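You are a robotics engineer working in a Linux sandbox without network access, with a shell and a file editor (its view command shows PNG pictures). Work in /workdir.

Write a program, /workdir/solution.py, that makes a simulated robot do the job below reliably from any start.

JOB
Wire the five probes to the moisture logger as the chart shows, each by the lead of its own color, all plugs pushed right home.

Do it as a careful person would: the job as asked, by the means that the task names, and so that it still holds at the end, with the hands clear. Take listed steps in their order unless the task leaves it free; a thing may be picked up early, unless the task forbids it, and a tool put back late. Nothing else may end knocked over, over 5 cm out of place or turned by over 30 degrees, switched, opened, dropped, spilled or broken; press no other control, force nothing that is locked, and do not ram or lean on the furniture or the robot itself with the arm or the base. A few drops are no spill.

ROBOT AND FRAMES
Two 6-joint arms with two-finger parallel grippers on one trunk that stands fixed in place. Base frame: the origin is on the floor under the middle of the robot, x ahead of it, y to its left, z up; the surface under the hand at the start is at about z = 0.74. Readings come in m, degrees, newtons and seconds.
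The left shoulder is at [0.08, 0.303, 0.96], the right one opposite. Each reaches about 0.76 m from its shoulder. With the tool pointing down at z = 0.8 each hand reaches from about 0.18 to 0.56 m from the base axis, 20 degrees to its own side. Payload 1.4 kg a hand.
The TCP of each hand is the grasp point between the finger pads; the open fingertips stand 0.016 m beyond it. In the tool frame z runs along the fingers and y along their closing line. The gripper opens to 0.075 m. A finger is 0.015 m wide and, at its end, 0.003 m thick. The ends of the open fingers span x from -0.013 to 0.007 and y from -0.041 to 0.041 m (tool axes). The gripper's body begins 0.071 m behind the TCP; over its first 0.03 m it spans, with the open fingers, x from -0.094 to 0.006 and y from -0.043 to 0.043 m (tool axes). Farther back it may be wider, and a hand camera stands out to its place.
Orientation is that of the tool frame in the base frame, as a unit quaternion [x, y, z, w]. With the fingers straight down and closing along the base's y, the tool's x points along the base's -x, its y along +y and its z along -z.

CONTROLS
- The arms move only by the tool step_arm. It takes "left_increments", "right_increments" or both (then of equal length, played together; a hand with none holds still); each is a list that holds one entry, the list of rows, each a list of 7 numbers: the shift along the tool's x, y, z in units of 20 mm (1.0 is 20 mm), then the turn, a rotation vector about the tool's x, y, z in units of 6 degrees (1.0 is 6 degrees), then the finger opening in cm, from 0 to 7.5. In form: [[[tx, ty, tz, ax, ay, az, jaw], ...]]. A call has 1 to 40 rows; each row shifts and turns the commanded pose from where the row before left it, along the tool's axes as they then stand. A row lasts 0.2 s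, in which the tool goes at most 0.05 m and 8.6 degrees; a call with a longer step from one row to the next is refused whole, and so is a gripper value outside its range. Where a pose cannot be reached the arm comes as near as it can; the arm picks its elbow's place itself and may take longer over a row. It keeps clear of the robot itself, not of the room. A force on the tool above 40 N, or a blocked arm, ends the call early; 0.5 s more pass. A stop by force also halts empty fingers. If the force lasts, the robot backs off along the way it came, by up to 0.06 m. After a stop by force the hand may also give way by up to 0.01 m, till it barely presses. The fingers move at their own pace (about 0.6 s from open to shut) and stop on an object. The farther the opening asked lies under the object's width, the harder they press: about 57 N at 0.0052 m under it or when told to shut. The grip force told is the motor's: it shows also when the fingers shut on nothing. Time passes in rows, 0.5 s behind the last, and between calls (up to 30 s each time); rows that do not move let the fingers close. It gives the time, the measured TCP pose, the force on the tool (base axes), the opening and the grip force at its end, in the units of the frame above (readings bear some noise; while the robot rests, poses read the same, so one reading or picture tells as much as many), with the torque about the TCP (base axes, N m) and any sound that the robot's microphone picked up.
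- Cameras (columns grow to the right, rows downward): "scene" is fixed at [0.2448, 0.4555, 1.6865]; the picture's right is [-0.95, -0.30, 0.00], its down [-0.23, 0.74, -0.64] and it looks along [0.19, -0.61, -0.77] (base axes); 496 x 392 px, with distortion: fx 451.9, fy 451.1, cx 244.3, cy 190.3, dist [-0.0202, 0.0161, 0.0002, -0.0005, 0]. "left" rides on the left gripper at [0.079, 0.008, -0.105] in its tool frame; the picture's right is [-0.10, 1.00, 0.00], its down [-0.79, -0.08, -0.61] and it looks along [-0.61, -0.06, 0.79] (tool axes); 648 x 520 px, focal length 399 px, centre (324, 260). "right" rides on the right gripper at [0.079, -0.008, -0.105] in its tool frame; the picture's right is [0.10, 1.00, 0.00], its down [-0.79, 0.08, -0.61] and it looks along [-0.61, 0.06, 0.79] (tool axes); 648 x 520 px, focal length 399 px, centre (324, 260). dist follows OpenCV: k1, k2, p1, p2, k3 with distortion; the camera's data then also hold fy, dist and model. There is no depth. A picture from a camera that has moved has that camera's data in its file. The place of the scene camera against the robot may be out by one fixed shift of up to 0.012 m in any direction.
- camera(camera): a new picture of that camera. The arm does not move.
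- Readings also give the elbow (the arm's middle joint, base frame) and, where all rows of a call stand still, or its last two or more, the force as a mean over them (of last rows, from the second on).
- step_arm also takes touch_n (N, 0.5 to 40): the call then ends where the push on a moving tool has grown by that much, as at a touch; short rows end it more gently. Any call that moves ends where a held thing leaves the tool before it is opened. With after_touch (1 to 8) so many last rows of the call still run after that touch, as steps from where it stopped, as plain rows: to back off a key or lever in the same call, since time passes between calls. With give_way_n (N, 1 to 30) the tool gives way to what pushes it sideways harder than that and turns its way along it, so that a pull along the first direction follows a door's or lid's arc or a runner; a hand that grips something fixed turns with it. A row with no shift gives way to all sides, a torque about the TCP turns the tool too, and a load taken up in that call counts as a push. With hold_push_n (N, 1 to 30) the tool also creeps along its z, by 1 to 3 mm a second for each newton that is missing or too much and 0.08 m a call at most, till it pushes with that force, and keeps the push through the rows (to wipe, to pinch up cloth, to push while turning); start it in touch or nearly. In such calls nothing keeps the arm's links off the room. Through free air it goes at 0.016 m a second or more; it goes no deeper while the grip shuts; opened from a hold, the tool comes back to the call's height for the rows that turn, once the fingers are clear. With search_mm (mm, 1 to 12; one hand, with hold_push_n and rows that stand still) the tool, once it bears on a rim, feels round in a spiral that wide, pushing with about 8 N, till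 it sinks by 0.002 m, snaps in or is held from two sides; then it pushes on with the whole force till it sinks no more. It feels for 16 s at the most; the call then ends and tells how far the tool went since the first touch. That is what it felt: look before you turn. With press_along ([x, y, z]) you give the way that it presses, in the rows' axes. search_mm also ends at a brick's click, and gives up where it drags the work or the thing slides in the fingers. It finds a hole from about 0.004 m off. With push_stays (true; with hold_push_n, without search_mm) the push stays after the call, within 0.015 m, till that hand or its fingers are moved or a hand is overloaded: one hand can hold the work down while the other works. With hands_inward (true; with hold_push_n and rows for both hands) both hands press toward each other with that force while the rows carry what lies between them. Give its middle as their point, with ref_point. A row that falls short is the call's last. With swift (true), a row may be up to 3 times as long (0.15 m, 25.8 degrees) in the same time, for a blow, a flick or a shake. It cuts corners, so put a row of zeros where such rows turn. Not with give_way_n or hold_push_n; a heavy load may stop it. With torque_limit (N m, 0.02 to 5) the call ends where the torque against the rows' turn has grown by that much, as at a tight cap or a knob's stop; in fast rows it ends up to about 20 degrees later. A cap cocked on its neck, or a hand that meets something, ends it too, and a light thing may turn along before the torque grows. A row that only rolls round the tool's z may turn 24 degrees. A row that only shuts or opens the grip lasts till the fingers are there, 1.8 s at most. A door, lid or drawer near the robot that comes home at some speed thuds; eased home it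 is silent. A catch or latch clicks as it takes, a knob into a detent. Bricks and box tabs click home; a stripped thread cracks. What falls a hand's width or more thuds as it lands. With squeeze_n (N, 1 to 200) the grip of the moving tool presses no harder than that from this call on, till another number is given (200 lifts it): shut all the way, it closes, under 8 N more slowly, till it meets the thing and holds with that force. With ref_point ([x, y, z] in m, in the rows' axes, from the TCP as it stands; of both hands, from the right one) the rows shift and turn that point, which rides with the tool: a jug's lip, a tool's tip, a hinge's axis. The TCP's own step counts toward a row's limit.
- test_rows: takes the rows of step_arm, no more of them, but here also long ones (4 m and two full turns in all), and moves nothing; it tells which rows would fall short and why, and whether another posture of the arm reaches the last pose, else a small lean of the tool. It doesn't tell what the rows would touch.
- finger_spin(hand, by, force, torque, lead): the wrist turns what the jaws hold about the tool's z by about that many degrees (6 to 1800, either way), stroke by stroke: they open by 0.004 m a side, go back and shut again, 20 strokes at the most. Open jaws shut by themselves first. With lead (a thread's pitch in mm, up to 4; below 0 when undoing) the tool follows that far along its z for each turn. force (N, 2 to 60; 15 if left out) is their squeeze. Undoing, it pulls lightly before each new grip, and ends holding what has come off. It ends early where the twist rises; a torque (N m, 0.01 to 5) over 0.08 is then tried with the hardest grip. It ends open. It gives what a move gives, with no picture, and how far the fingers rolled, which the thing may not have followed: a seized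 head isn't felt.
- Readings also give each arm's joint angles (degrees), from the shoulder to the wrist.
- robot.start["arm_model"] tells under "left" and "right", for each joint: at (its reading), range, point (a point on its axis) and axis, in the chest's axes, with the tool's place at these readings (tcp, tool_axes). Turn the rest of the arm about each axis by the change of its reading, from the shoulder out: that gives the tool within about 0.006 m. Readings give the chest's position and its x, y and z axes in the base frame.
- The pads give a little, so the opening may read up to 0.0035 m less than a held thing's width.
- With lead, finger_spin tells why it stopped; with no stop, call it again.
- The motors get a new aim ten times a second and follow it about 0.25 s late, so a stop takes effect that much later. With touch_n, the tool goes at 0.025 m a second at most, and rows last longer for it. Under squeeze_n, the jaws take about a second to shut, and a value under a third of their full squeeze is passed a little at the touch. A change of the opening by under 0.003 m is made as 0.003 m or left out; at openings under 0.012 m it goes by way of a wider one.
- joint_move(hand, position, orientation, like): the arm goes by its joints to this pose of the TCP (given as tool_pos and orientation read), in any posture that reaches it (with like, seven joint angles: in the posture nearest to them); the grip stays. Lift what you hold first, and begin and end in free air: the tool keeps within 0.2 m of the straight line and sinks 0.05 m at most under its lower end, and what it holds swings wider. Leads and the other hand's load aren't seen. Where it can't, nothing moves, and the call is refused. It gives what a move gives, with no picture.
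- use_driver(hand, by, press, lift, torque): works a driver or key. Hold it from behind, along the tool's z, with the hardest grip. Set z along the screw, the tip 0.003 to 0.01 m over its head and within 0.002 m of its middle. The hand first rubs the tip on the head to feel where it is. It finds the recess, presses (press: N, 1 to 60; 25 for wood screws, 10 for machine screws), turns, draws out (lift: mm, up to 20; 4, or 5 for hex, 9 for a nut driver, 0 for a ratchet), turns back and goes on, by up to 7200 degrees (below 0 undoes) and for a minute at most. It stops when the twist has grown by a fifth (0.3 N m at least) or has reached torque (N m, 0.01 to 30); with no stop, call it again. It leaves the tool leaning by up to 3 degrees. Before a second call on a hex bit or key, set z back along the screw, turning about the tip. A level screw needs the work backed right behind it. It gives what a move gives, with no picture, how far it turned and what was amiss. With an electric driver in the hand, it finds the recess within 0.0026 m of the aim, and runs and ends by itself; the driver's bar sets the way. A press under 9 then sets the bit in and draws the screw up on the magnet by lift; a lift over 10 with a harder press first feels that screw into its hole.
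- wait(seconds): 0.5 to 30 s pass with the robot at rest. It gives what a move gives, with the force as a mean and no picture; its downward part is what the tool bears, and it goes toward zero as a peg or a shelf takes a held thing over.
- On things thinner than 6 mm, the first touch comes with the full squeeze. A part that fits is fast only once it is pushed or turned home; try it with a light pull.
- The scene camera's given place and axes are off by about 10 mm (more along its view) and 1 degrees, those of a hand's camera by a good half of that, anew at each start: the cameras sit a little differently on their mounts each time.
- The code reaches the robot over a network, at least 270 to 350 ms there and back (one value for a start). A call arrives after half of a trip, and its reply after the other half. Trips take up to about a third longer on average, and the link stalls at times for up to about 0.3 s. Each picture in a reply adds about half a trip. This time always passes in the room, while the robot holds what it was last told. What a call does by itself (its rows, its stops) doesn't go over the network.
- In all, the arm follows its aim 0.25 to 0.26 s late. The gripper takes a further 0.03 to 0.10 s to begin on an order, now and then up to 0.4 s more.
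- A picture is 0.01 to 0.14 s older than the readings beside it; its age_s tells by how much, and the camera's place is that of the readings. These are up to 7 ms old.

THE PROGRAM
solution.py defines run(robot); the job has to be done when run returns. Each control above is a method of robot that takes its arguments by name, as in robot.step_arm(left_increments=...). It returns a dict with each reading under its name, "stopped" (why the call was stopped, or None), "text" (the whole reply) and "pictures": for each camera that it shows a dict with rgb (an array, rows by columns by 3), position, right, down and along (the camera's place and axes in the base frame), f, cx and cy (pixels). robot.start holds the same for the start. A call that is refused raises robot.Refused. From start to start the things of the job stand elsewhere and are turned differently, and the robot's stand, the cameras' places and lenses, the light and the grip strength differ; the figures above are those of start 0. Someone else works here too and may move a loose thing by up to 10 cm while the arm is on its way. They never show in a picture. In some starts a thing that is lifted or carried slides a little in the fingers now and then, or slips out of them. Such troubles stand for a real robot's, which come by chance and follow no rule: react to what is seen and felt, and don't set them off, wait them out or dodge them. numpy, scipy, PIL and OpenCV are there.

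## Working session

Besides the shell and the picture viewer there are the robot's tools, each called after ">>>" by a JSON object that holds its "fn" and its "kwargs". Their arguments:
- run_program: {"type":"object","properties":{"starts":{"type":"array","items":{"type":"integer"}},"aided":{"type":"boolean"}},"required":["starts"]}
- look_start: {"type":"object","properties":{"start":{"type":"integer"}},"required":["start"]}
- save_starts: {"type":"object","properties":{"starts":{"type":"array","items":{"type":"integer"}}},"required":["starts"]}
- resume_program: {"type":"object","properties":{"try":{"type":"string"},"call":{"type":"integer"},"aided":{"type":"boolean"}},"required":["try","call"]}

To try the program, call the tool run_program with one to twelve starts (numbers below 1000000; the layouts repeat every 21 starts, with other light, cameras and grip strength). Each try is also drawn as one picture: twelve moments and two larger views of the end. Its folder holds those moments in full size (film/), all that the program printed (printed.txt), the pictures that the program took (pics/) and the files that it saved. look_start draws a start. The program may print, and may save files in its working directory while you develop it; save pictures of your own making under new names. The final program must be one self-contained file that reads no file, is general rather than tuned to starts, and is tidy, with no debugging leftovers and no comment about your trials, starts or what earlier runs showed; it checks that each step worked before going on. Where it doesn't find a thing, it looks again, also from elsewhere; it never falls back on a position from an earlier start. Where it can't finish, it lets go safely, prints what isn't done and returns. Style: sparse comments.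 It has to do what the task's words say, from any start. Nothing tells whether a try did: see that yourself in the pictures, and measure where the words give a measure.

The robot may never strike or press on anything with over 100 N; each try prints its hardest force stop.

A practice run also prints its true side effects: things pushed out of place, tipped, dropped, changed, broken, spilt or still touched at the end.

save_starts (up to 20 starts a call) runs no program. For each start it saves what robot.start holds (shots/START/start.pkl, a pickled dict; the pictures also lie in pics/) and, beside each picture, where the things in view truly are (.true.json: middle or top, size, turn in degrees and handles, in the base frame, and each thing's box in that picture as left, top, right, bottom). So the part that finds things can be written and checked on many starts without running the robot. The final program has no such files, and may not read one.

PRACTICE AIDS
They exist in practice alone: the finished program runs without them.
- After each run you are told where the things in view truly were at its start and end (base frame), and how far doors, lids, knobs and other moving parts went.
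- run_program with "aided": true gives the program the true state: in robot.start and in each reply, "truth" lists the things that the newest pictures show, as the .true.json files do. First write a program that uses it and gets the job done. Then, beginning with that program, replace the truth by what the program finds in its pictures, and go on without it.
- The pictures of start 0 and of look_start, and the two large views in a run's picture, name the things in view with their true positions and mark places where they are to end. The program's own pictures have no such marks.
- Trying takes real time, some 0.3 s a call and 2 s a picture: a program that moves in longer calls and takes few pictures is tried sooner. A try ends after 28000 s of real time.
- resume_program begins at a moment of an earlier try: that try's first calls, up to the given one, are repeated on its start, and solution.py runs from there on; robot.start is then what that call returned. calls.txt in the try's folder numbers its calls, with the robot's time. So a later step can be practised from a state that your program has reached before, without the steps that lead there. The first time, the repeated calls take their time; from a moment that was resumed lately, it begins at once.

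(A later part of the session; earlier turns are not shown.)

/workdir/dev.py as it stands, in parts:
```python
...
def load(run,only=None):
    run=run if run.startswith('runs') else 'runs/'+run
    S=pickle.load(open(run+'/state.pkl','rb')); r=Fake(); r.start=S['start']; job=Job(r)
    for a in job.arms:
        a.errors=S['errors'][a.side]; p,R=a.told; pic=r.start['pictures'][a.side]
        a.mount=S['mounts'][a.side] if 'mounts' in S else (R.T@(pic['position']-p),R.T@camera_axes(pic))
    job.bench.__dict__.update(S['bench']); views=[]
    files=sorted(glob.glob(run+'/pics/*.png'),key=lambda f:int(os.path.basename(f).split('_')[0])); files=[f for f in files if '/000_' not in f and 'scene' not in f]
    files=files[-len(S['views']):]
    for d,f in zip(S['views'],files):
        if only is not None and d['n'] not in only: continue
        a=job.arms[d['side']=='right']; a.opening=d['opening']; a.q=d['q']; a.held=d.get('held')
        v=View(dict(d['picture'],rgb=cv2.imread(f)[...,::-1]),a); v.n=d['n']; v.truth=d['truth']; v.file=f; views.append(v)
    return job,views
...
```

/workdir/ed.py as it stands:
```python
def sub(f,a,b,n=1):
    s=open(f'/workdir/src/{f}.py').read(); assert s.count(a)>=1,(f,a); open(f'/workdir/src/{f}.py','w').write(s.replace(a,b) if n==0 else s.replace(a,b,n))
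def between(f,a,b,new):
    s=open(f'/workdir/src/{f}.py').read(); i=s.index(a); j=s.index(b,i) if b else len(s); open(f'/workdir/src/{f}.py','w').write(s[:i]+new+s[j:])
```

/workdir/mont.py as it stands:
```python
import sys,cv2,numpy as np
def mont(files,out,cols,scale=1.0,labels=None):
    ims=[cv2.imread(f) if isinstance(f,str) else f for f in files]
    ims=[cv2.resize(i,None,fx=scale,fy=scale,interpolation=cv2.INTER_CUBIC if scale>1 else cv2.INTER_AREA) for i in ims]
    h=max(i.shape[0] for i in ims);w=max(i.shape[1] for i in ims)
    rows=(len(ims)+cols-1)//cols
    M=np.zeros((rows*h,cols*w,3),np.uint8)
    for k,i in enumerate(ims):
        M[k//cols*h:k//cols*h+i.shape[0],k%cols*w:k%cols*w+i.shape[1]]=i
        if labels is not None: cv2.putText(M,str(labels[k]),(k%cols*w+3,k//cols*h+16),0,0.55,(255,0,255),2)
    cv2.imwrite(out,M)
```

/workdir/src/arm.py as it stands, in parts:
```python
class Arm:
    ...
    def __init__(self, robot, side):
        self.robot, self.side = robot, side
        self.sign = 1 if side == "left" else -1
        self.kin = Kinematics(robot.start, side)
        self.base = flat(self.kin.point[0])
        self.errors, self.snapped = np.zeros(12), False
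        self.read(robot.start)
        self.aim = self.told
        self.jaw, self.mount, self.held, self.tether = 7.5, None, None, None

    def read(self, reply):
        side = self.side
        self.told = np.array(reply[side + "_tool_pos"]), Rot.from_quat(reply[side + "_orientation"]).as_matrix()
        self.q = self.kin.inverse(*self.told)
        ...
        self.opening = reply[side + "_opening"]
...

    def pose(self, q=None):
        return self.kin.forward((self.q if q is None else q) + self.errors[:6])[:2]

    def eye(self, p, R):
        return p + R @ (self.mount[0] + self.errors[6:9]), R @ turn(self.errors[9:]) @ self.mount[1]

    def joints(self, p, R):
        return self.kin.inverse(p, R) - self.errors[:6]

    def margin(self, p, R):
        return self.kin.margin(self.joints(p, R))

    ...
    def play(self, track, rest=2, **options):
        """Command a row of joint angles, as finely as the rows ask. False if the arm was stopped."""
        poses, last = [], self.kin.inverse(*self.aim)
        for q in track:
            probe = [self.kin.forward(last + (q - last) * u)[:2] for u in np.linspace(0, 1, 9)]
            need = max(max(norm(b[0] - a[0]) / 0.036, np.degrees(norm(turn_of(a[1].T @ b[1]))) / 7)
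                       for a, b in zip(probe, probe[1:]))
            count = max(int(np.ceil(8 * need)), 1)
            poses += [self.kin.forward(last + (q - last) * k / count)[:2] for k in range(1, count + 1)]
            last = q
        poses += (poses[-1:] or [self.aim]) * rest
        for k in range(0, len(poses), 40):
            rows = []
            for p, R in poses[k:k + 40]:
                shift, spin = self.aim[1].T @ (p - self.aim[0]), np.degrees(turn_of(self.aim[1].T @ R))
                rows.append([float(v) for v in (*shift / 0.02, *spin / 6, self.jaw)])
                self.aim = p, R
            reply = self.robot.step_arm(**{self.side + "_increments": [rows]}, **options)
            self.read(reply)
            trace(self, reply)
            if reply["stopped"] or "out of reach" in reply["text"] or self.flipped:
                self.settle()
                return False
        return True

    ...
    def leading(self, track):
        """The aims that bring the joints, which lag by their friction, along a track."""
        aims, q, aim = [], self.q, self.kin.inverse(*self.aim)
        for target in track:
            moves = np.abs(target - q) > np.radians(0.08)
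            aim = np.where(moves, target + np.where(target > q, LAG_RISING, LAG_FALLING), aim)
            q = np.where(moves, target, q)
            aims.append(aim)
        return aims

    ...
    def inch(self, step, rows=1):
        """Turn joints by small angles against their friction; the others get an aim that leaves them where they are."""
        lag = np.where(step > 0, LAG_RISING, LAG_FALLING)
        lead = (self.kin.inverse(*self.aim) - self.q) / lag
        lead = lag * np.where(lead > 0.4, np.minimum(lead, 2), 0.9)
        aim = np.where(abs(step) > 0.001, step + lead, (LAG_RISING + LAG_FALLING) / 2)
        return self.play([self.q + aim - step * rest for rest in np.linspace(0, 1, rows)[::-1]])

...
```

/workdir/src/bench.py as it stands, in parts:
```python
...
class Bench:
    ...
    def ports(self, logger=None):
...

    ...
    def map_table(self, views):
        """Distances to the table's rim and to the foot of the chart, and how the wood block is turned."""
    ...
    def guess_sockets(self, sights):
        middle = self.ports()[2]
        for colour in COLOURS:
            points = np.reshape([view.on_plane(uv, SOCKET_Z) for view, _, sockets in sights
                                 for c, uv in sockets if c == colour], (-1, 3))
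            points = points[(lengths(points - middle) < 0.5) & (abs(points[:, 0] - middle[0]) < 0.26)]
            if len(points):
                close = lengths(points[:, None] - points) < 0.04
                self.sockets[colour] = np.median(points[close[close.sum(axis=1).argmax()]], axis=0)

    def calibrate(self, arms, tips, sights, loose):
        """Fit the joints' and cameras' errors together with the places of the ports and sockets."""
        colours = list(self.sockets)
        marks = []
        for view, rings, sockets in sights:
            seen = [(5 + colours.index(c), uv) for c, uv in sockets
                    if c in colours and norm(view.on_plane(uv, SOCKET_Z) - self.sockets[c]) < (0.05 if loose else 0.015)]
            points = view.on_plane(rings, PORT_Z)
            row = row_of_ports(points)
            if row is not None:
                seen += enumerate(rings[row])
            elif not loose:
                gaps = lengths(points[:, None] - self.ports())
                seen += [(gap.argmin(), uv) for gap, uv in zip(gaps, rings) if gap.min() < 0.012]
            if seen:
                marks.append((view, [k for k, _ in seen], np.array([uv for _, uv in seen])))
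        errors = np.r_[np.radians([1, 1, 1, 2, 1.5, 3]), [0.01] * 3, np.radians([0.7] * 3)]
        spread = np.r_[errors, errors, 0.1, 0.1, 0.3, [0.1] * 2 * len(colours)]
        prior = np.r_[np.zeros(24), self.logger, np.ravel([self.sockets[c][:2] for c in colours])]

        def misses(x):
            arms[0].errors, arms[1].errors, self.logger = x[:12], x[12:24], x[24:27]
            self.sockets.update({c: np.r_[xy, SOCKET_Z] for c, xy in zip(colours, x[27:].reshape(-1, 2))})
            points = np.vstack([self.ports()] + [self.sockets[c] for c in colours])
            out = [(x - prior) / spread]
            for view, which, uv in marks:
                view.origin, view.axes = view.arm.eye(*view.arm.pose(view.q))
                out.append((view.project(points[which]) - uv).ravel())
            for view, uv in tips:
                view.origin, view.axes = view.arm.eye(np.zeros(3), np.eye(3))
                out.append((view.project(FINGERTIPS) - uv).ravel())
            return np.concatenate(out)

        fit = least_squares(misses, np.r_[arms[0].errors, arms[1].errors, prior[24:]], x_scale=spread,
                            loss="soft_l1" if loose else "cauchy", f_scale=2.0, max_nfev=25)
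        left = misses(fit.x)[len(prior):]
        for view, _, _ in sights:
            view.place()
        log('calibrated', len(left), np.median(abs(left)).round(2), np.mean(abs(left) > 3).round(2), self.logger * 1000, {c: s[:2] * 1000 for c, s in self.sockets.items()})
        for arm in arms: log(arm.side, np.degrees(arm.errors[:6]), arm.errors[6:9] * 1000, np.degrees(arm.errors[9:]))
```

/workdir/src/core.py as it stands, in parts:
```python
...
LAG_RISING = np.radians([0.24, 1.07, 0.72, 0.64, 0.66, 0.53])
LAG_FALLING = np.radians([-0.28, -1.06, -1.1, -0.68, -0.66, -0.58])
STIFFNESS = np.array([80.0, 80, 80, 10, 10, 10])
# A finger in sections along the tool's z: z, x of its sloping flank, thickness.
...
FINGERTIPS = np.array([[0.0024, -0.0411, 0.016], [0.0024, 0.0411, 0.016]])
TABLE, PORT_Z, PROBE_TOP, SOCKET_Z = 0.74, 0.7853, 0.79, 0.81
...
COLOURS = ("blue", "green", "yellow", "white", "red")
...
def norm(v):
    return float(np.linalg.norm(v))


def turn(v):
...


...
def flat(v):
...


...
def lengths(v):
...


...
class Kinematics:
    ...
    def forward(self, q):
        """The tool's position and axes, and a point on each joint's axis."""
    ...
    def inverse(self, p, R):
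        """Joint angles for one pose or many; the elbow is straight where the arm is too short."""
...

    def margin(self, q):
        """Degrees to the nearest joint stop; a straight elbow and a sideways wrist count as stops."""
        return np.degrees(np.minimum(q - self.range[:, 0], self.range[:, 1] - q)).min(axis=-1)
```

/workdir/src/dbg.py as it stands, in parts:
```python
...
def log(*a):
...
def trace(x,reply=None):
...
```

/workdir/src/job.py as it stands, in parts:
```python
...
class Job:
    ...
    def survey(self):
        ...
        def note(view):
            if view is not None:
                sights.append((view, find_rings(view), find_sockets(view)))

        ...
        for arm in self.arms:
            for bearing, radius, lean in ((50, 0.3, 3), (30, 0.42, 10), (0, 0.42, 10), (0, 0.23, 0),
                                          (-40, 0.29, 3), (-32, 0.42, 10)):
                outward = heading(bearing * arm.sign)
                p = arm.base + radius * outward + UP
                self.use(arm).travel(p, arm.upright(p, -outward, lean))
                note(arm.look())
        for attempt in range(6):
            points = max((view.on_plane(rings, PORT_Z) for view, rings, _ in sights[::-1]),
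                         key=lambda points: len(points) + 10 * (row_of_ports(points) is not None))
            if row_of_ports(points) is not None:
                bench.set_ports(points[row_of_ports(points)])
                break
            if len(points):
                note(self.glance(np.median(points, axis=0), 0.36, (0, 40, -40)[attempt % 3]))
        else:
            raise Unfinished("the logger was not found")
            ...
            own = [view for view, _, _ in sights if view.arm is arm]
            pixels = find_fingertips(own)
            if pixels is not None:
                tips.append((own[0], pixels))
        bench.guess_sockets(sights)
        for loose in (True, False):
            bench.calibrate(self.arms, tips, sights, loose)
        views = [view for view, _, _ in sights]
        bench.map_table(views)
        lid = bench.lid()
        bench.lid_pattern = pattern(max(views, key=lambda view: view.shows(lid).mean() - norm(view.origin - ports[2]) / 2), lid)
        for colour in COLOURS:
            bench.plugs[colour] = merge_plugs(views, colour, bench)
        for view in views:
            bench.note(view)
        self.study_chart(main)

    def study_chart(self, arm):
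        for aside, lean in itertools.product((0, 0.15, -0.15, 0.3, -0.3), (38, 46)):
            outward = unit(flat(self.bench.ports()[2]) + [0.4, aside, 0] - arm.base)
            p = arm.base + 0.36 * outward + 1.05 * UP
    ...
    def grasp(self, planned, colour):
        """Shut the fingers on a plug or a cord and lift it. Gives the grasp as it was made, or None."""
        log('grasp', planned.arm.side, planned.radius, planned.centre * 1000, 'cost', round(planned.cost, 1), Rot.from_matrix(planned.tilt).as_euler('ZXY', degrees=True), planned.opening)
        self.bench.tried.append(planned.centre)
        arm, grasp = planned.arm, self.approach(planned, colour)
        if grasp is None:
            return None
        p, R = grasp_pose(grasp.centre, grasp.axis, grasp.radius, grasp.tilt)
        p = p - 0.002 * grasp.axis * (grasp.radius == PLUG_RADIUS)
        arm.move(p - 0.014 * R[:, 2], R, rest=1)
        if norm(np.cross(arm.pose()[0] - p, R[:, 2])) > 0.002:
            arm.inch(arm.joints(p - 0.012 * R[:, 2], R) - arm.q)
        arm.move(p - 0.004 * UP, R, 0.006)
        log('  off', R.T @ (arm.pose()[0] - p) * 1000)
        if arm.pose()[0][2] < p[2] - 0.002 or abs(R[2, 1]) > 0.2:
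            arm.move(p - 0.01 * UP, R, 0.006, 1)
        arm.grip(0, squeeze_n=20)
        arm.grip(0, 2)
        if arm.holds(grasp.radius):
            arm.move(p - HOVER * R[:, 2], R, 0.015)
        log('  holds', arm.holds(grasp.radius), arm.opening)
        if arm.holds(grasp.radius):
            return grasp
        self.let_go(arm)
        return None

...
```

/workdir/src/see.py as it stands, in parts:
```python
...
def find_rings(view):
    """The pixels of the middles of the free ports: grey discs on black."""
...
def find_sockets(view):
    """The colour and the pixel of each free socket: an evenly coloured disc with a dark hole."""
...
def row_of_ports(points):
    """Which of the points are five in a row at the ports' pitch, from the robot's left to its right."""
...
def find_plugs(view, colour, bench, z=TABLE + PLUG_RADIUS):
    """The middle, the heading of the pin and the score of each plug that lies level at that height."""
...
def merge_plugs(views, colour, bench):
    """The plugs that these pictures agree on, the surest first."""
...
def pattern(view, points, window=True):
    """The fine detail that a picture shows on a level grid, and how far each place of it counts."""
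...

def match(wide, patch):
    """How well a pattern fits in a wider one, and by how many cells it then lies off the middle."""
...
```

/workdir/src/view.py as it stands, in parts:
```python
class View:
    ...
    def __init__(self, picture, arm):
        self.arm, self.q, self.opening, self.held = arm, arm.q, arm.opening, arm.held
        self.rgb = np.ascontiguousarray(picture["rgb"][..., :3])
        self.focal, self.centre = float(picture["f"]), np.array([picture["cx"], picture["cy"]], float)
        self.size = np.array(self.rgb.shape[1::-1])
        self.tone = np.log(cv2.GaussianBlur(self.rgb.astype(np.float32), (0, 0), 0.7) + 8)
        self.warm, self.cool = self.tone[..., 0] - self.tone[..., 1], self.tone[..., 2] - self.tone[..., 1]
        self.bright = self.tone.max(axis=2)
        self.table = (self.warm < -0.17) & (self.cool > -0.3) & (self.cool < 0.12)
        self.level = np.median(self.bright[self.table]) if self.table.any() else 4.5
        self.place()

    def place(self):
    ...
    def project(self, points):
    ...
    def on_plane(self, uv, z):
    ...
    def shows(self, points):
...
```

```bash
cd /workdir && python3 - <<'E'
from ed import sub, between
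sub('core',"STIFFNESS =","BACKLASH = np.radians([0.2, 0, 0, 0, 0, 0])\nSTIFFNESS =")
sub('view',"arm, arm.q, arm.opening","arm, arm.q + arm.slack, arm.opening")
sub('arm',"self.errors, self.snapped = np.zeros(12), False","self.errors, self.slack, self.snapped = np.zeros(15), np.zeros(6), False")
between('arm',"    def pose(self","    def margin",'''    def pose(self, q=None):
        p, R, _ = self.kin.forward((self.q + self.slack if q is None else q) + self.errors[:6])
        return p + self.errors[12:], R

    def eye(self, p, R):
        return p + R @ (self.mount[0] + self.errors[6:9]), R @ turn(self.errors[9:12]) @ self.mount[1]

    def joints(self, p, R):
        return self.kin.inverse(p - self.errors[12:], R) - self.errors[:6]

''')
sub('arm','''            trace(self, reply)
''','''            trace(self, reply)
            lag = self.kin.inverse(*self.aim) - self.q
            self.slack = np.where(abs(lag) > np.radians(0.15), -BACKLASH * np.sign(lag), self.slack)
''')
sub('arm',"aims, q, aim = [], self.q, self","aims, q, aim = [], self.q + self.slack, self")
sub('arm',"np.where(target > q, LAG_RISING, LAG_FALLING), aim)","np.where(target > q, LAG_RISING + BACKLASH, LAG_FALLING - BACKLASH), aim)")
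sub('arm',"        aim = np.where(abs(step) > 0.001, step + lead, (LAG","        aim = np.where(abs(step) > 0.001, step + lead + BACKLASH * np.sign(step) + self.slack, (LAG")
sub('job',"arm.inch(arm.joints(p - 0.012 * R[:, 2], R) - arm.q)","arm.inch(arm.joints(p - 0.012 * R[:, 2], R) - arm.q - arm.slack, 2)")
between('bench',"    def calibrate",None,'''    def calibrate(self, arms, tips, sights, loose):
        """Fit the errors of the arms and cameras together with the places of the ports, sockets and plugs."""
        things = [(c, "socket", socket) for c, socket in self.sockets.items()]
        things += [(c, "plug", centre) for c, plugs in self.plugs.items() for centre, _ in plugs]
        places = np.array([place for _, _, place in things]).reshape(-1, 3)
        marks = []
        for view, rings, sockets, plugs in sights:
            seen = []
            for kind, found, reach in (("socket", sockets, 0.05 if loose else 0.015), ("plug", plugs, 0.02)):
                for colour, uv in found:
                    gaps = [(norm(view.on_plane(uv, place[2]) - place), k) for k, (*name, place) in enumerate(things)
                            if name == [colour, kind]]
                    if gaps and min(gaps)[0] < reach:
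                        seen.append((5 + min(gaps)[1], uv))
            points = view.on_plane(rings, PORT_Z)
            row = row_of_ports(points)
            if row is not None:
                seen += enumerate(rings[row])
            elif not loose:
                gaps = lengths(points[:, None] - self.ports())
                seen += [(gap.argmin(), uv) for gap, uv in zip(gaps, rings) if gap.min() < 0.012]
            if seen:
                marks.append((view, [k for k, _ in seen], np.array([uv for _, uv in seen])))
        errors = np.r_[np.radians([1, 1, 1, 2, 1.5, 3]), [0.01] * 3, np.radians([0.7] * 3), 0.008, 0.004, 0.003]
        spread = np.r_[errors, errors, 0.1, 0.1, 0.3, [0.1] * 2 * len(places)]
        prior = np.r_[np.zeros(30), self.logger, places[:, :2].ravel()]

        @functools.lru_cache(4)
        def cameras(arm, _):
            return {view: arm.eye(*arm.pose(view.q)) for view, _, _ in marks if view.arm is arm}

        def misses(x):
            arms[0].errors, arms[1].errors, self.logger, places[:, :2] = x[:15], x[15:30], x[30:33], x[33:].reshape(-1, 2)
            points, out = np.vstack([self.ports(), places]), [(x - prior) / spread]
            for view, which, uv in marks:
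                view.origin, view.axes = cameras(view.arm, view.arm.errors.tobytes())[view]
                out.append((view.project(points[which]) - uv).ravel())
            for view, uv in tips:
                view.origin, view.axes = view.arm.eye(np.zeros(3), np.eye(3))
                out.append((view.project(FINGERTIPS) - uv).ravel())
            return np.concatenate(out)

        fit = least_squares(misses, np.r_[arms[0].errors, arms[1].errors, prior[30:]], x_scale=spread,
                            loss="soft_l1" if loose else "cauchy", f_scale=2.0, max_nfev=25)
        left = misses(fit.x)[len(prior):]
        self.sockets = dict(zip(self.sockets, places))
        for view, *_ in sights:
            view.place()
        log('calibrated', len(left), np.median(abs(left)).round(2), np.mean(abs(left) > 3).round(2), self.logger * 1000, {c: s[:2] * 1000 for c, s in self.sockets.items()})
        for arm in arms: log(arm.side, np.degrees(arm.errors[:6]), arm.errors[6:9] * 1000, np.degrees(arm.errors[9:12]), arm.errors[12:] * 1000)
''')
sub('bench',"for view, _, sockets in sights","for view, _, sockets, _ in sights")
sub('job',"find_sockets(view)))","find_sockets(view), []))")
sub('job',"for view, rings, _ in sights[::-1]","for view, rings, *_ in sights[::-1]")
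sub('job',"for view, _, _ in sights","for view, *_ in sights",0)
between('job',"        bench.map_table(views)","        for view in views:\n            bench.note",'''        bench.map_table(views)
        for colour in COLOURS:
            bench.plugs[colour] = merge_plugs(views, colour, bench)
            for view, _, _, plugs in sights:
                plugs += [(colour, view.project(centre)) for centre, *_ in find_plugs(view, colour, bench)]
        bench.calibrate(self.arms, tips, sights, False)
        bench.map_table(views)
        lid = bench.lid()
        bench.lid_pattern = pattern(max(views, key=lambda view: view.shows(lid).mean() - norm(view.origin - ports[2]) / 2), lid)
        for colour in COLOURS:
            bench.plugs[colour] = merge_plugs(views, colour, bench)
''')
s=open('dev.py').read()
s=s.replace("a.errors=S['errors'][a.side];","a.errors=np.r_[S['errors'][a.side],0,0,0][:15];")
open('dev.py','w').write(s)
E
cat > t32.py <<'E'
from t27 import *
import dev,re
dev.log=lambda *a:None
np.set_printoptions(precision=1)
from multiprocessing import Pool
def work(r):
    run=r[0]; job,V=load(run); b=job.bench
    lag={}; last={}
    for l in open(run+'/log.txt'):
        m=re.match(r'#(\d+) (\w+) t .*lag \[([^\]]*)\]',l)
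        if m: last[m.group(2)]=np.array([float(x) for x in m.group(3).split()])
        m=re.match(r'#(\d+) pic (\w+)',l)
        if m: lag[int(m.group(1))]=last.get(m.group(2),np.zeros(6))
    n0=int(re.search(r'CHECKPOINT (\d+)',open(run+'/log.txt').read()).group(1))
    V=[v for v in V if v.n<n0-2 and v.opening>0.07]
    def score(slack):
        out=''
        for a in job.arms:
            O=[o for o in r[1] if o[0]==a.side and o[6]=='plug' and o[1]>n0]; v=[v for v in V if v.arm is a][0]; E=[];J=[];far=[]
            for _,n,q,lg,P,uv,_ in O:
                v.origin,v.axes=a.eye(*a.pose(q-slack*BACKLASH*np.sign(lg))); E.append((v.on_plane(uv,0.7465)-P)[:2]); J.append(np.array([[1,0,-P[1]],[0,1,P[0]]])); far.append(norm(flat(P)-a.base))
            if len(E)<8: out+=' | -'; continue
            E=np.array(E); J=np.array(J); x=least_squares(lambda x:(J@x-E).ravel()*1000,np.zeros(3),loss='soft_l1').x; e=lengths(J@x-E)*1000
            out+=f' | {len(e)} {np.percentile(e,[50,90])}'
        return out
    line=run[9:]+score(0); b.seated=set(); b.plugs={c:[] for c in COLOURS}
    for v in V: v.q=v.q-BACKLASH*np.sign(lag[v.n]); v.place()
    sights=[(v,find_rings(v),find_sockets(v),[]) for v in V]
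    tips=[([v for v in V if v.arm is a][0],r[5][a.side]) for a in job.arms]
    b.calibrate(job.arms,tips,sights,True); b.calibrate(job.arms,tips,sights,False); line+='  ||'+score(1)
    for v in V: v.place()
    t=time.time()
    for c in COLOURS:
        b.plugs[c]=merge_plugs(V,c,b)
        for v,_,_,plugs in sights: plugs+=[(c,v.project(p[0])) for p in find_plugs(v,c,b)]
    t1=time.time(); b.calibrate(job.arms,tips,sights,False); line+='  ||'+score(1)+' t %.1f %.1f'%(t1-t,time.time()-t1)
    return line
for l in Pool(2,maxtasksperchild=1).map(work,R,1): print(l)
E
time python3 t32.py
```

```text
start0 | 20 [2.5 4.8] | 45 [2.6 4.2]  || | 20 [1.2 2.9] | 45 [2.2 4.8]  || | 20 [1.2 2.8] | 45 [2.  5.2] t 6.3 0.5
start1 | 29 [1.6 3.2] | 45 [2.3 4.8]  || | 29 [1.3 3.4] | 45 [2.  3.5]  || | 29 [1.4 2.8] | 45 [1.9 3.6] t 5.0 1.6
start2 | 14 [2.17845684 5.59255958] | 54 [2.45363302 4.36842782]  || | 14 [1.88890098 3.84046663] | 54 [2.37883216 4.22153845]  || | 14 [1.81108127 3.66533938] | 54 [2.24242178 4.07617276] t 6.6 2.6
start3 | 18 [1.60024946 4.85745501] | 51 [2.0352905  5.53053277]  || | 18 [2.0828307  3.92576257] | 51 [2.42708792 5.43565938]  || | 18 [2.04393698 3.67328323] | 51 [2.62758149 5.48709704] t 4.7 3.4
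start4 | 22 [2.32978316 4.00220412] | 56 [2.26361488 4.48144788]  || | 22 [2.21903062 5.57881821] | 56 [2.43560366 4.90774725]  || | 22 [1.99715854 5.42959817] | 56 [2.40151197 5.10866084] t 5.3 0.7
start5 | 24 [15.1377872  30.20594366] | 30 [2.29682163 3.64008134]  || | 24 [11.24876616 32.9769484 ] | 30 [1.64927444 3.94594144]  || | 24 [ 8.40790694 35.85451389] | 30 [1.98135714 3.80116912] t 5.4 0.6
start6 | 50 [3.1066892  4.75146179] | 43 [2.02989135 9.98268693]  || | 50 [2.33549042 3.84082442] | 43 [3.12102693 9.18349801]  || | 50 [2.15635452 3.74234829] | 43 [3.49953688 9.67382801] t 5.7 3.2
start7 | 36 [ 4.29286745 42.61250346] | 42 [3.07464504 5.84543992]  || | 36 [ 2.61018715 46.12368804] | 42 [2.54047093 6.35095538]  || | 36 [ 2.52137263 46.23367632] | 42 [2.62638412 6.13434951] t 5.1 3.2
start8 | 12 [1.24705668 6.52541489] | 57 [2.30021257 5.57984064]  || | 12 [1.07031268 5.65191617] | 57 [2.47972202 5.40566752]  || | 12 [1.50272356 4.35094598] | 57 [2.68818212 4.8452721 ] t 5.9 2.0
start9 | - | -  || | - | -  || | - | - t 6.4 0.4
real	1m18.571s
user	2m27.019s
sys	0m5.635s
```

```bash
cd /workdir && ls && wc -l src/*.py && cat build.sh && cat src/core.py src/dbg.py src/view.py
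```

```text
build.sh
dev.py
dg.py
e1.py
e2.py
e3.py
e4.py
e5.py
e6.py
e7.py
e8.py
ecommon.py
ed.py
hs.py
kin.py
lg.py
m1.py
mont.py
obs.pkl
old
param
pics
runs
sh.py
shots
solution.py
src
start0
sv.py
t1.py
t10.py
t11.py
t12.py
t13.py
t14.py
t15.py
t16.py
t17.py
t18.py
t19.py
t2.out
t2.py
t20.py
t21.py
t22.py
t23.py
t24.py
t25.py
t26.py
t27.py
t28.py
t29.py
t3.py
t30.py
t31.py
t32.py
t4.py
t5.py
t6.py
t7.py
t8.py
t9.py
tr.py
v
  189 src/arm.py
  256 src/bench.py
  147 src/core.py
   67 src/dbg.py
   36 src/e20.py
   41 src/e21.py
  470 src/job.py
   89 src/motion0.py
  204 src/plan.py
  291 src/see.py
  129 src/view.py
 1919 total
#!/bin/bash
cd /workdir; cat src/core.py src/dbg.py src/view.py src/arm.py src/see.py src/bench.py src/plan.py src/job.py $@ > solution.py; python3 -c "import ast;ast.parse(open('solution.py').read())"
import collections
import functools
import itertools

import cv2
import numpy as np
from scipy.optimize import least_squares
from scipy.sparse.csgraph import dijkstra
from scipy.spatial import KDTree
from scipy.spatial.transform import Rotation as Rot

UP = np.array([0.0, 0.0, 1.0])
JOINTS = [0, 1, 3, 4, 5, 6]
LAG_RISING = np.radians([0.24, 1.07, 0.72, 0.64, 0.66, 0.53])
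LAG_FALLING = np.radians([-0.28, -1.06, -1.1, -0.68, -0.66, -0.58])
BACKLASH = np.radians([0.2, 0, 0, 0, 0, 0])
STIFFNESS = np.array([80.0, 80, 80, 10, 10, 10])
# A finger in sections along the tool's z: z, x of its sloping flank, thickness.
FINGER = [(0.016, -0.004, 0.003), (0.0, -0.016, 0.006), (-0.03, -0.042, 0.016), (-0.054, -0.094, 0.028)]
FINGERTIPS = np.array([[0.0024, -0.0411, 0.016], [0.0024, 0.0411, 0.016]])

TABLE, PORT_Z, PROBE_TOP, SOCKET_Z = 0.74, 0.7853, 0.79, 0.81
PORT_PITCH, PORT_RADIUS, PORT_SETBACK, SOCKET_RADIUS = 0.0454, 0.0095, 0.004, 0.014
PLUG_RADIUS, PLUG_HALF, PIN_RADIUS, PIN_LENGTH = 0.0065, 0.0142, 0.002, 0.014
MAP_CORNER, MAP_SIZE, MAP_CELL = np.array([0.1, -1.1]), (230, 550), 0.004
CORD_RADIUS, LEAD_LENGTH = 0.002, 0.53
PINCH, LEVER, HOVER, TRAVEL_Z = np.array([-0.001, 0.0, 0.0095]), 0.033, 0.06, 0.89
COLOURS = ("blue", "green", "yellow", "white", "red")
ENDS = ("port", "probe")

Grasp = collections.namedtuple("Grasp", "cost arm centre axis radius tilt opening angles which", defaults=[None] * 8)


def unit(v):
    v = np.asarray(v, float)
    return v / max(np.linalg.norm(v), 1e-12)


def norm(v):
    return float(np.linalg.norm(v))


def turn(v):
    return cv2.Rodrigues(np.asarray(v, float))[0]


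def turn_of(R):
    return Rot.from_matrix(R).as_rotvec()


def heading(deg):
    return np.array([np.cos(np.radians(deg)), np.sin(np.radians(deg)), 0.0])


def frame(z, x):
    """Axes with the given z and with x as near to the given one as can be."""
    z = unit(z)
    x = unit(x - np.dot(x, z) * z)
    return np.column_stack([x, np.cross(z, x), z])


def wrap(angle):
    return (angle + np.pi) % (2 * np.pi) - np.pi


def flat(v):
    return np.asarray(v, float) * [1, 1, 0]


def at_height(p, z):
    return flat(p) + UP * z


def lengths(v):
    return np.linalg.norm(v, axis=-1)


def circle(radius, count=36):
    angle = np.linspace(0, 2 * np.pi, count, endpoint=False)
    return radius * np.column_stack([np.cos(angle), np.sin(angle), 0 * angle])


def turns(axis, angles):
    return Rot.from_rotvec(np.multiply.outer(np.atleast_1d(angles), axis)).as_matrix()


class Kinematics:
    """A base yaw, three parallel pitch joints, a wrist yaw and a roll."""

    def __init__(self, start, side):
        model = start["arm_model"][side]
        chest = np.array(start["chest position"])
        self.at = np.radians(model["at"])[JOINTS]
        self.range = np.radians(model["range"])[JOINTS]
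        self.point = np.array(model["point"])[JOINTS] + chest
        self.axis = np.array([unit(model["axis"][k]) for k in JOINTS])
        self.tcp = np.array(model["tcp"]) + chest
        self.axes = Rot.from_matrix(np.array(model["tool_axes"]).T).as_matrix()
        wrist = self.point[5] + self.axis[5] * np.dot(self.point[4] - self.point[5], self.axis[5])
        self.wrist = self.axes.T @ (wrist - self.tcp)
        outward = np.cross(self.axis[1], UP)
        self.bearing = np.arctan2(outward[1], outward[0])
        chain = np.vstack([self.point[1:4], wrist]) - self.point[0]
        chain = chain @ outward - 1j * chain[:, 2]
        self.shoulder, self.links = chain[0], np.diff(chain)
        self.range[2] = self.at[2] - np.angle(self.links[1] / self.links[0]) + 0.35, self.range[2, 1] - 0.17
        self.range[4] += 0.2, -0.2
        self.pitch = np.arctan2(-self.axes[2, 2], self.axes[:, 2] @ outward)
        self.yaw = np.arcsin(self.axes[:, 2] @ self.axis[1])
        self.yaw_sign = np.sign(np.cross(self.axis[4], self.axes[:, 2]) @ self.axis[1])

    def forward(self, q):
        """The tool's position and axes, and a point on each joint's axis."""
        R, t = np.eye(3), np.zeros(3)
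        points = np.empty((6, 3))
        for i, d in enumerate(q - self.at):
            points[i] = R @ self.point[i] + t
            R = R @ turn(self.axis[i] * d)
            t = points[i] - R @ self.point[i]
        return R @ self.tcp + t, R @ self.axes, points

    def inverse(self, p, R):
        """Joint angles for one pose or many; the elbow is straight where the arm is too short."""
        single = np.ndim(R) == 2 and np.ndim(p) == 1
        R = np.reshape(R, (-1, 3, 3))
        w = p + R @ self.wrist - self.point[0]
        R = np.broadcast_to(R, (len(w), 3, 3))
        z = R[:, :, 2]
        bearing = np.arctan2(w[:, 1], w[:, 0])
        c, s = np.cos(bearing), np.sin(bearing)
        pitch = wrap(np.arctan2(-z[:, 2], z[:, 0] * c + z[:, 1] * s) - self.pitch)
        upper, fore, last = self.links
        span = np.hypot(w[:, 0], w[:, 1]) - 1j * w[:, 2] - self.shoulder - last * np.exp(1j * pitch)
        cosine = (abs(span) ** 2 - abs(upper) ** 2 - abs(fore) ** 2) / (2 * abs(upper * fore))
        elbow = np.arccos(np.clip(cosine, -1, 1)) - np.angle(fore / upper)
        lift = np.angle(span / (upper + fore * np.exp(1j * elbow)))
        yaw = (np.arcsin(np.clip(z[:, 1] * c - z[:, 0] * s, -1, 1)) - self.yaw) * self.yaw_sign
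        swivel = wrap(bearing - self.bearing)
        rest = (turns(UP, swivel) @ turns(self.axis[1], pitch) @ turns(self.axis[4], yaw)).transpose(0, 2, 1)
        roll = Rot.from_matrix(rest @ R @ self.axes.T).as_rotvec() @ self.axis[5]
        q = np.column_stack([swivel * self.axis[0, 2], lift, elbow, pitch - lift - elbow, yaw, roll])
        q = wrap(q + self.at)
        return q[0] if single else q

    def margin(self, q):
        """Degrees to the nearest joint stop; a straight elbow and a sideways wrist count as stops."""
        return np.degrees(np.minimum(q - self.range[:, 0], self.range[:, 1] - q)).min(axis=-1)


import os, pickle, time
np.set_printoptions(precision=1,suppress=True,linewidth=250)
_LOG=open('log.txt','w') if not globals().get('OFFLINE') else None
_N=[0,0]
PARAM=eval(open('/workdir/param').read().strip() or '{}') if not globals().get('OFFLINE') else {}
RESUME=PARAM.get('resume')
VIEWS=[]
TRUTH={}
def log(*a):
    print(*a,file=_LOG,flush=True)
class Spy:
    def __init__(s,robot): s.r=robot; s.start=robot.start; s.Refused=robot.Refused
    def __getattr__(s,name):
        def f(**k):
            _N[0]+=1
            if _N[0]>PARAM.get('limit',1500): raise SystemError('limit')
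            r=getattr(s.r,name)(**k)
            if name=='step_arm': _N[1]=_N[0]
            if name=='camera' and k['camera']!='scene':
                s.last=r; TRUTH['now']=r.get('truth',[]); TRUTH['pic']=r['pictures'][k['camera']]
            return r
        return f
def trace(x,reply=None):
    if reply is None:
        x.n=_N[0]; x.truth=TRUTH.get('now'); x.picture=TRUTH.get('pic')
        VIEWS.append(dict(n=x.n,side=x.arm.side,opening=x.opening,errors=x.arm.errors.copy(),truth=x.truth,q=x.q,held=x.held,picture={k:v for k,v in x.picture.items() if k!='rgb'}))
        log(f'#{_N[0]} pic',x.arm.side,'p',x.p*1000)
    else:
        extra=[l for l in reply['text'].split('\n') if not any(w in l[:24] for w in ('t:','_tool_pos','_orientation','_ft_','_opening','_finger','_joint','_elbow','chest','_mean','joints allow','stops so')) or l.startswith('stopped')]
        log(f'#{_N[0]}',x.side,'t',reply['t'],'p',1000*x.pose()[0],'lag',np.degrees(x.kin.inverse(*x.aim)-x.q),'F',np.array(reply[x.side+'_ft_force']),'open',round(x.opening*1000,1),reply[x.side+'_finger_force'],'elbow',reply[x.side+'_joint angles'][3],round(np.degrees(x.q[2]),1),extra or '')
def dump(job):
    pickle.dump(dict(views=VIEWS,start={k:v for k,v in job.robot.start.items()},errors={a.side:a.errors for a in job.arms},mounts={a.side:a.mount for a in job.arms},bench={k:v for k,v in job.bench.__dict__.items()}),open('state.pkl','wb'))
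def true_plugs(view,colour):
    out=[]
    for t in view.truth or []:
        if t['name']==colour+' probe plug': out.append(t)
    return out
def true_held(view,colour):
    T=true_plugs(view,colour)
    if not T: return ''
    t=min(T,key=lambda t:norm(np.array(t['centre'])-view.p))
    return f"true {t['centre']} tilt {t['tilt']} yaw {t['yaw']}"
def checkpoint(job):
    log('CHECKPOINT',_N[1])
    pickle.dump(dict(start=dict(job.robot.start),n=_N[1],busy=job.busy and job.busy.side,bench=job.bench.__dict__,arms=[{k:v for k,v in a.__dict__.items() if k not in ('robot','kin')} for a in job.arms]),open(f'ck{_N[1]}.pkl','wb'))
def restore(robot):
    S=pickle.load(open(RESUME,'rb')); spy=Spy(robot); spy.start=S['start']; job=Job(spy); _N[0]=_N[1]=S['n']
    job.bench.__dict__.update(S['bench'])
    for a,d in zip(job.arms,S['arms']):
        a.__dict__.update(d)
        if a.side==S['busy']: job.busy=a
    return job
def true_alpha(view,colour):
    T=true_plugs(view,colour)
    if not T: return ''
    t=min(T,key=lambda t:norm(np.array(t['centre'])-view.p))
    A=np.arange(-30,130,0.5); ax=np.column_stack([np.sin(np.radians(A)),0*A,np.cos(np.radians(A))])
    tilt=np.degrees(np.arccos(-(ax@view.R.T)[:,2])); tilt=np.minimum(tilt,180-tilt); e=abs(tilt-t['tilt'])
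    k=[i for i in range(1,len(A)-1) if e[i]<=e[i-1] and e[i]<e[i+1] and e[i]<3]
    return 'TRUE '+'/'.join('%.0f'%A[i] for i in k)
def true_all(view,colour,job):
    T=view.truth or []
    lg=[t for t in T if 'logger' in t['name']]
    if lg and view.arm is job.nearest(job.bench.ports()[2]): TRUTH['off']=flat(job.bench.boxes()[0][0]-lg[0]['centre'])
    return 'TRUE '+' '.join(str((np.array(t['centre'])+TRUTH.get('off',0))*1000)+str(t['tilt']) for t in true_plugs(view,colour))


class View:
    """A picture of a hand camera, placed by that arm's calibration."""

    def __init__(self, picture, arm):
        self.arm, self.q, self.opening, self.held = arm, arm.q + arm.slack, arm.opening, arm.held
        self.rgb = np.ascontiguousarray(picture["rgb"][..., :3])
        self.focal, self.centre = float(picture["f"]), np.array([picture["cx"], picture["cy"]], float)
        self.size = np.array(self.rgb.shape[1::-1])
        self.tone = np.log(cv2.GaussianBlur(self.rgb.astype(np.float32), (0, 0), 0.7) + 8)
        self.warm, self.cool = self.tone[..., 0] - self.tone[..., 1], self.tone[..., 2] - self.tone[..., 1]
        self.bright = self.tone.max(axis=2)
        self.table = (self.warm < -0.17) & (self.cool > -0.3) & (self.cool < 0.12)
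        self.level = np.median(self.bright[self.table]) if self.table.any() else 4.5
        self.place()

    def place(self):
        self.p, self.R = self.arm.pose(self.q)
        self.origin, self.axes = self.arm.eye(self.p, self.R)
        hidden = np.zeros(self.rgb.shape[:2], np.uint8)
        parts = [[(x, y, z) for x in (0.007, -0.094) for y in (-0.09, 0.09) for z in (-0.054, -0.1)]]
        for sign in (-1, 1):
            cuts = [[(x, sign * (self.opening / 2 + y), z) for x in (0.007, flank) for y in (0, thick + 0.002)]
                    for z, flank, thick in FINGER]
            parts += [a + b for a, b in zip(cuts, cuts[1:])]
        if self.held is not None:
            tip, axis = self.held
            ring = circle(1.0, 12) @ frame(axis, np.array([0.0, 1, 0])).T
            for radius, ends in ((PIN_RADIUS, (0, PIN_LENGTH)), (PLUG_RADIUS, (PIN_LENGTH, 0.06))):
                parts.append(np.vstack([tip - end * axis + radius * ring for end in ends]))
        for part in parts:
            cv2.fillConvexPoly(hidden, cv2.convexHull(np.int32(self.project(self.p + np.array(part) @ self.R.T))), 1)
        self.free = cv2.dilate(hidden, np.ones((5, 5), np.uint8)) == 0

    def project(self, points):
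        c = (points - self.origin) @ self.axes
        return c[..., :2] / np.maximum(c[..., 2:], 1e-3) * self.focal + self.centre

    def rays(self, uv):
        return (np.asarray(uv, float) - self.centre) / self.focal @ self.axes[:, :2].T + self.axes[:, 2]

    def on_plane(self, uv, z):
        d = self.rays(uv)
        return self.origin + d * (z - self.origin[2]) / np.minimum(d[..., 2:], -1e-3)

    def inside(self, uv, margin=0):
        return np.all((uv >= margin) & (uv < self.size - 1 - margin), axis=-1)

    def shows(self, points):
        uv = self.project(points)
        return self.inside(uv, 2) & (sample(self.free, uv) > 0.5)

    def shade(self, colour):
        """An image that is above zero where the picture has that colour."""
        warm, cool = self.warm, self.cool
        if colour == "white":
            terms = [0.2 - abs(warm), 0.2 - abs(cool + 0.04), self.bright - self.level - 0.2]
        else:
            terms = {"blue": [cool - 0.25], "green": [-cool - 0.3, -warm - 0.25], "red": [warm - 0.45, cool + 0.45],
                     "yellow": [-cool - 0.42, warm + 0.2, 0.27 - warm],
                     "wood": [warm - 0.15, -cool - 0.15]}[colour]
        return np.min(terms, axis=0)

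    def tint(self, colour):
        """An image that goes evenly from 0 on the table to about 1 on a lead of that colour."""
        if colour == "white":
            return 0.8 * (self.bright - self.level) + 1.2 * (self.warm + 0.37)
        if colour == "red":
            return (self.warm + 0.37) / 1.4
        return (self.cool + 0.06) / {"blue": 0.65, "green": -0.55, "yellow": -0.8}[colour]

    def from_above(self, z, cell=0.001):
        """Points of a level grid under the camera, and where each lies in the picture."""
        half = 1.25 * max(self.origin[2] - z, 0.02)
        steps = np.arange(-half, half, cell)
        points = np.dstack(np.meshgrid(steps, steps, [0.0], indexing="ij")) + at_height(self.origin, z)
        return points, self.project(points)


def camera_axes(picture):
    return Rot.from_matrix(np.column_stack([picture[k] for k in ("right", "down", "along")])).as_matrix()


def sample(image, uv):
    places = np.clip(uv, -9, 9999).astype(np.float32).reshape(-1, 2)
    grid = np.resize(places, (max(-(-len(places) // 1000), 1), 1000, 2))
    out = cv2.remap(np.float32(image), grid, None, cv2.INTER_LINEAR, borderMode=cv2.BORDER_REPLICATE)
    return out.reshape((-1,) + image.shape[2:])[:len(places)].reshape(np.shape(uv)[:-1] + image.shape[2:])


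def peaks(score, least, size):
    score = np.float32(score)
    return np.nonzero((score > least) & (score == cv2.dilate(score, np.ones((size, size), np.uint8))))


def hoop(*radii):
    n = max(radii)
    kernel = np.zeros((2 * n + 1, 2 * n + 1), np.uint8)
    for radius in radii:
        kernel[tuple(np.rint(circle(radius, 24)[:, :2].T + n).astype(int))] = 1
    return kernel


def fit_outline(view, image, outline, x, spread, reaches=(6, 3, 2), least=0.1):
    """Move a model until its outline lies on edges of the image.

    outline(x) gives points of the outline and points just outside them, where the image is lower;
    spread is how far each of the model's numbers may be off. Returns x and which points lie on an edge.
    """
    x = first = np.array(x, float)
    for reach in reaches:
        uv, outer = (view.project(points) for points in outline(x))
        normal = (outer - uv) / np.maximum(lengths(outer - uv), 1e-9)[:, None]
        steps = np.arange(-reach - 1, reach + 1.01, 0.5)
        profile = sample(image, uv[:, None] + steps[:, None] * normal[:, None])
        drop = profile[:, :-4] - profile[:, 4:]
        weight = np.maximum(drop - 0.7 * drop.max(axis=1, keepdims=True), 0) ** 2 + 1e-12
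        weight *= np.abs(np.arange(drop.shape[1]) - drop.argmax(axis=1)[:, None]) <= 3
        shift = weight @ steps[2:-2] / weight.sum(axis=1)
        seen = (drop.max(axis=1) > least) & view.inside(uv, 3)
        edge = np.sum(uv * normal, axis=1) + shift

        def misses(y):
            return np.sum(view.project(outline(y)[0]) * normal, axis=1) - edge

        x = least_squares(lambda y: np.r_[misses(y)[seen], (y - first) / spread], x, x_scale=spread,
                          loss="cauchy", f_scale=max(0.6, reach / 4), max_nfev=12).x
    return x, seen & (np.abs(misses(x)) < 1.0)
```

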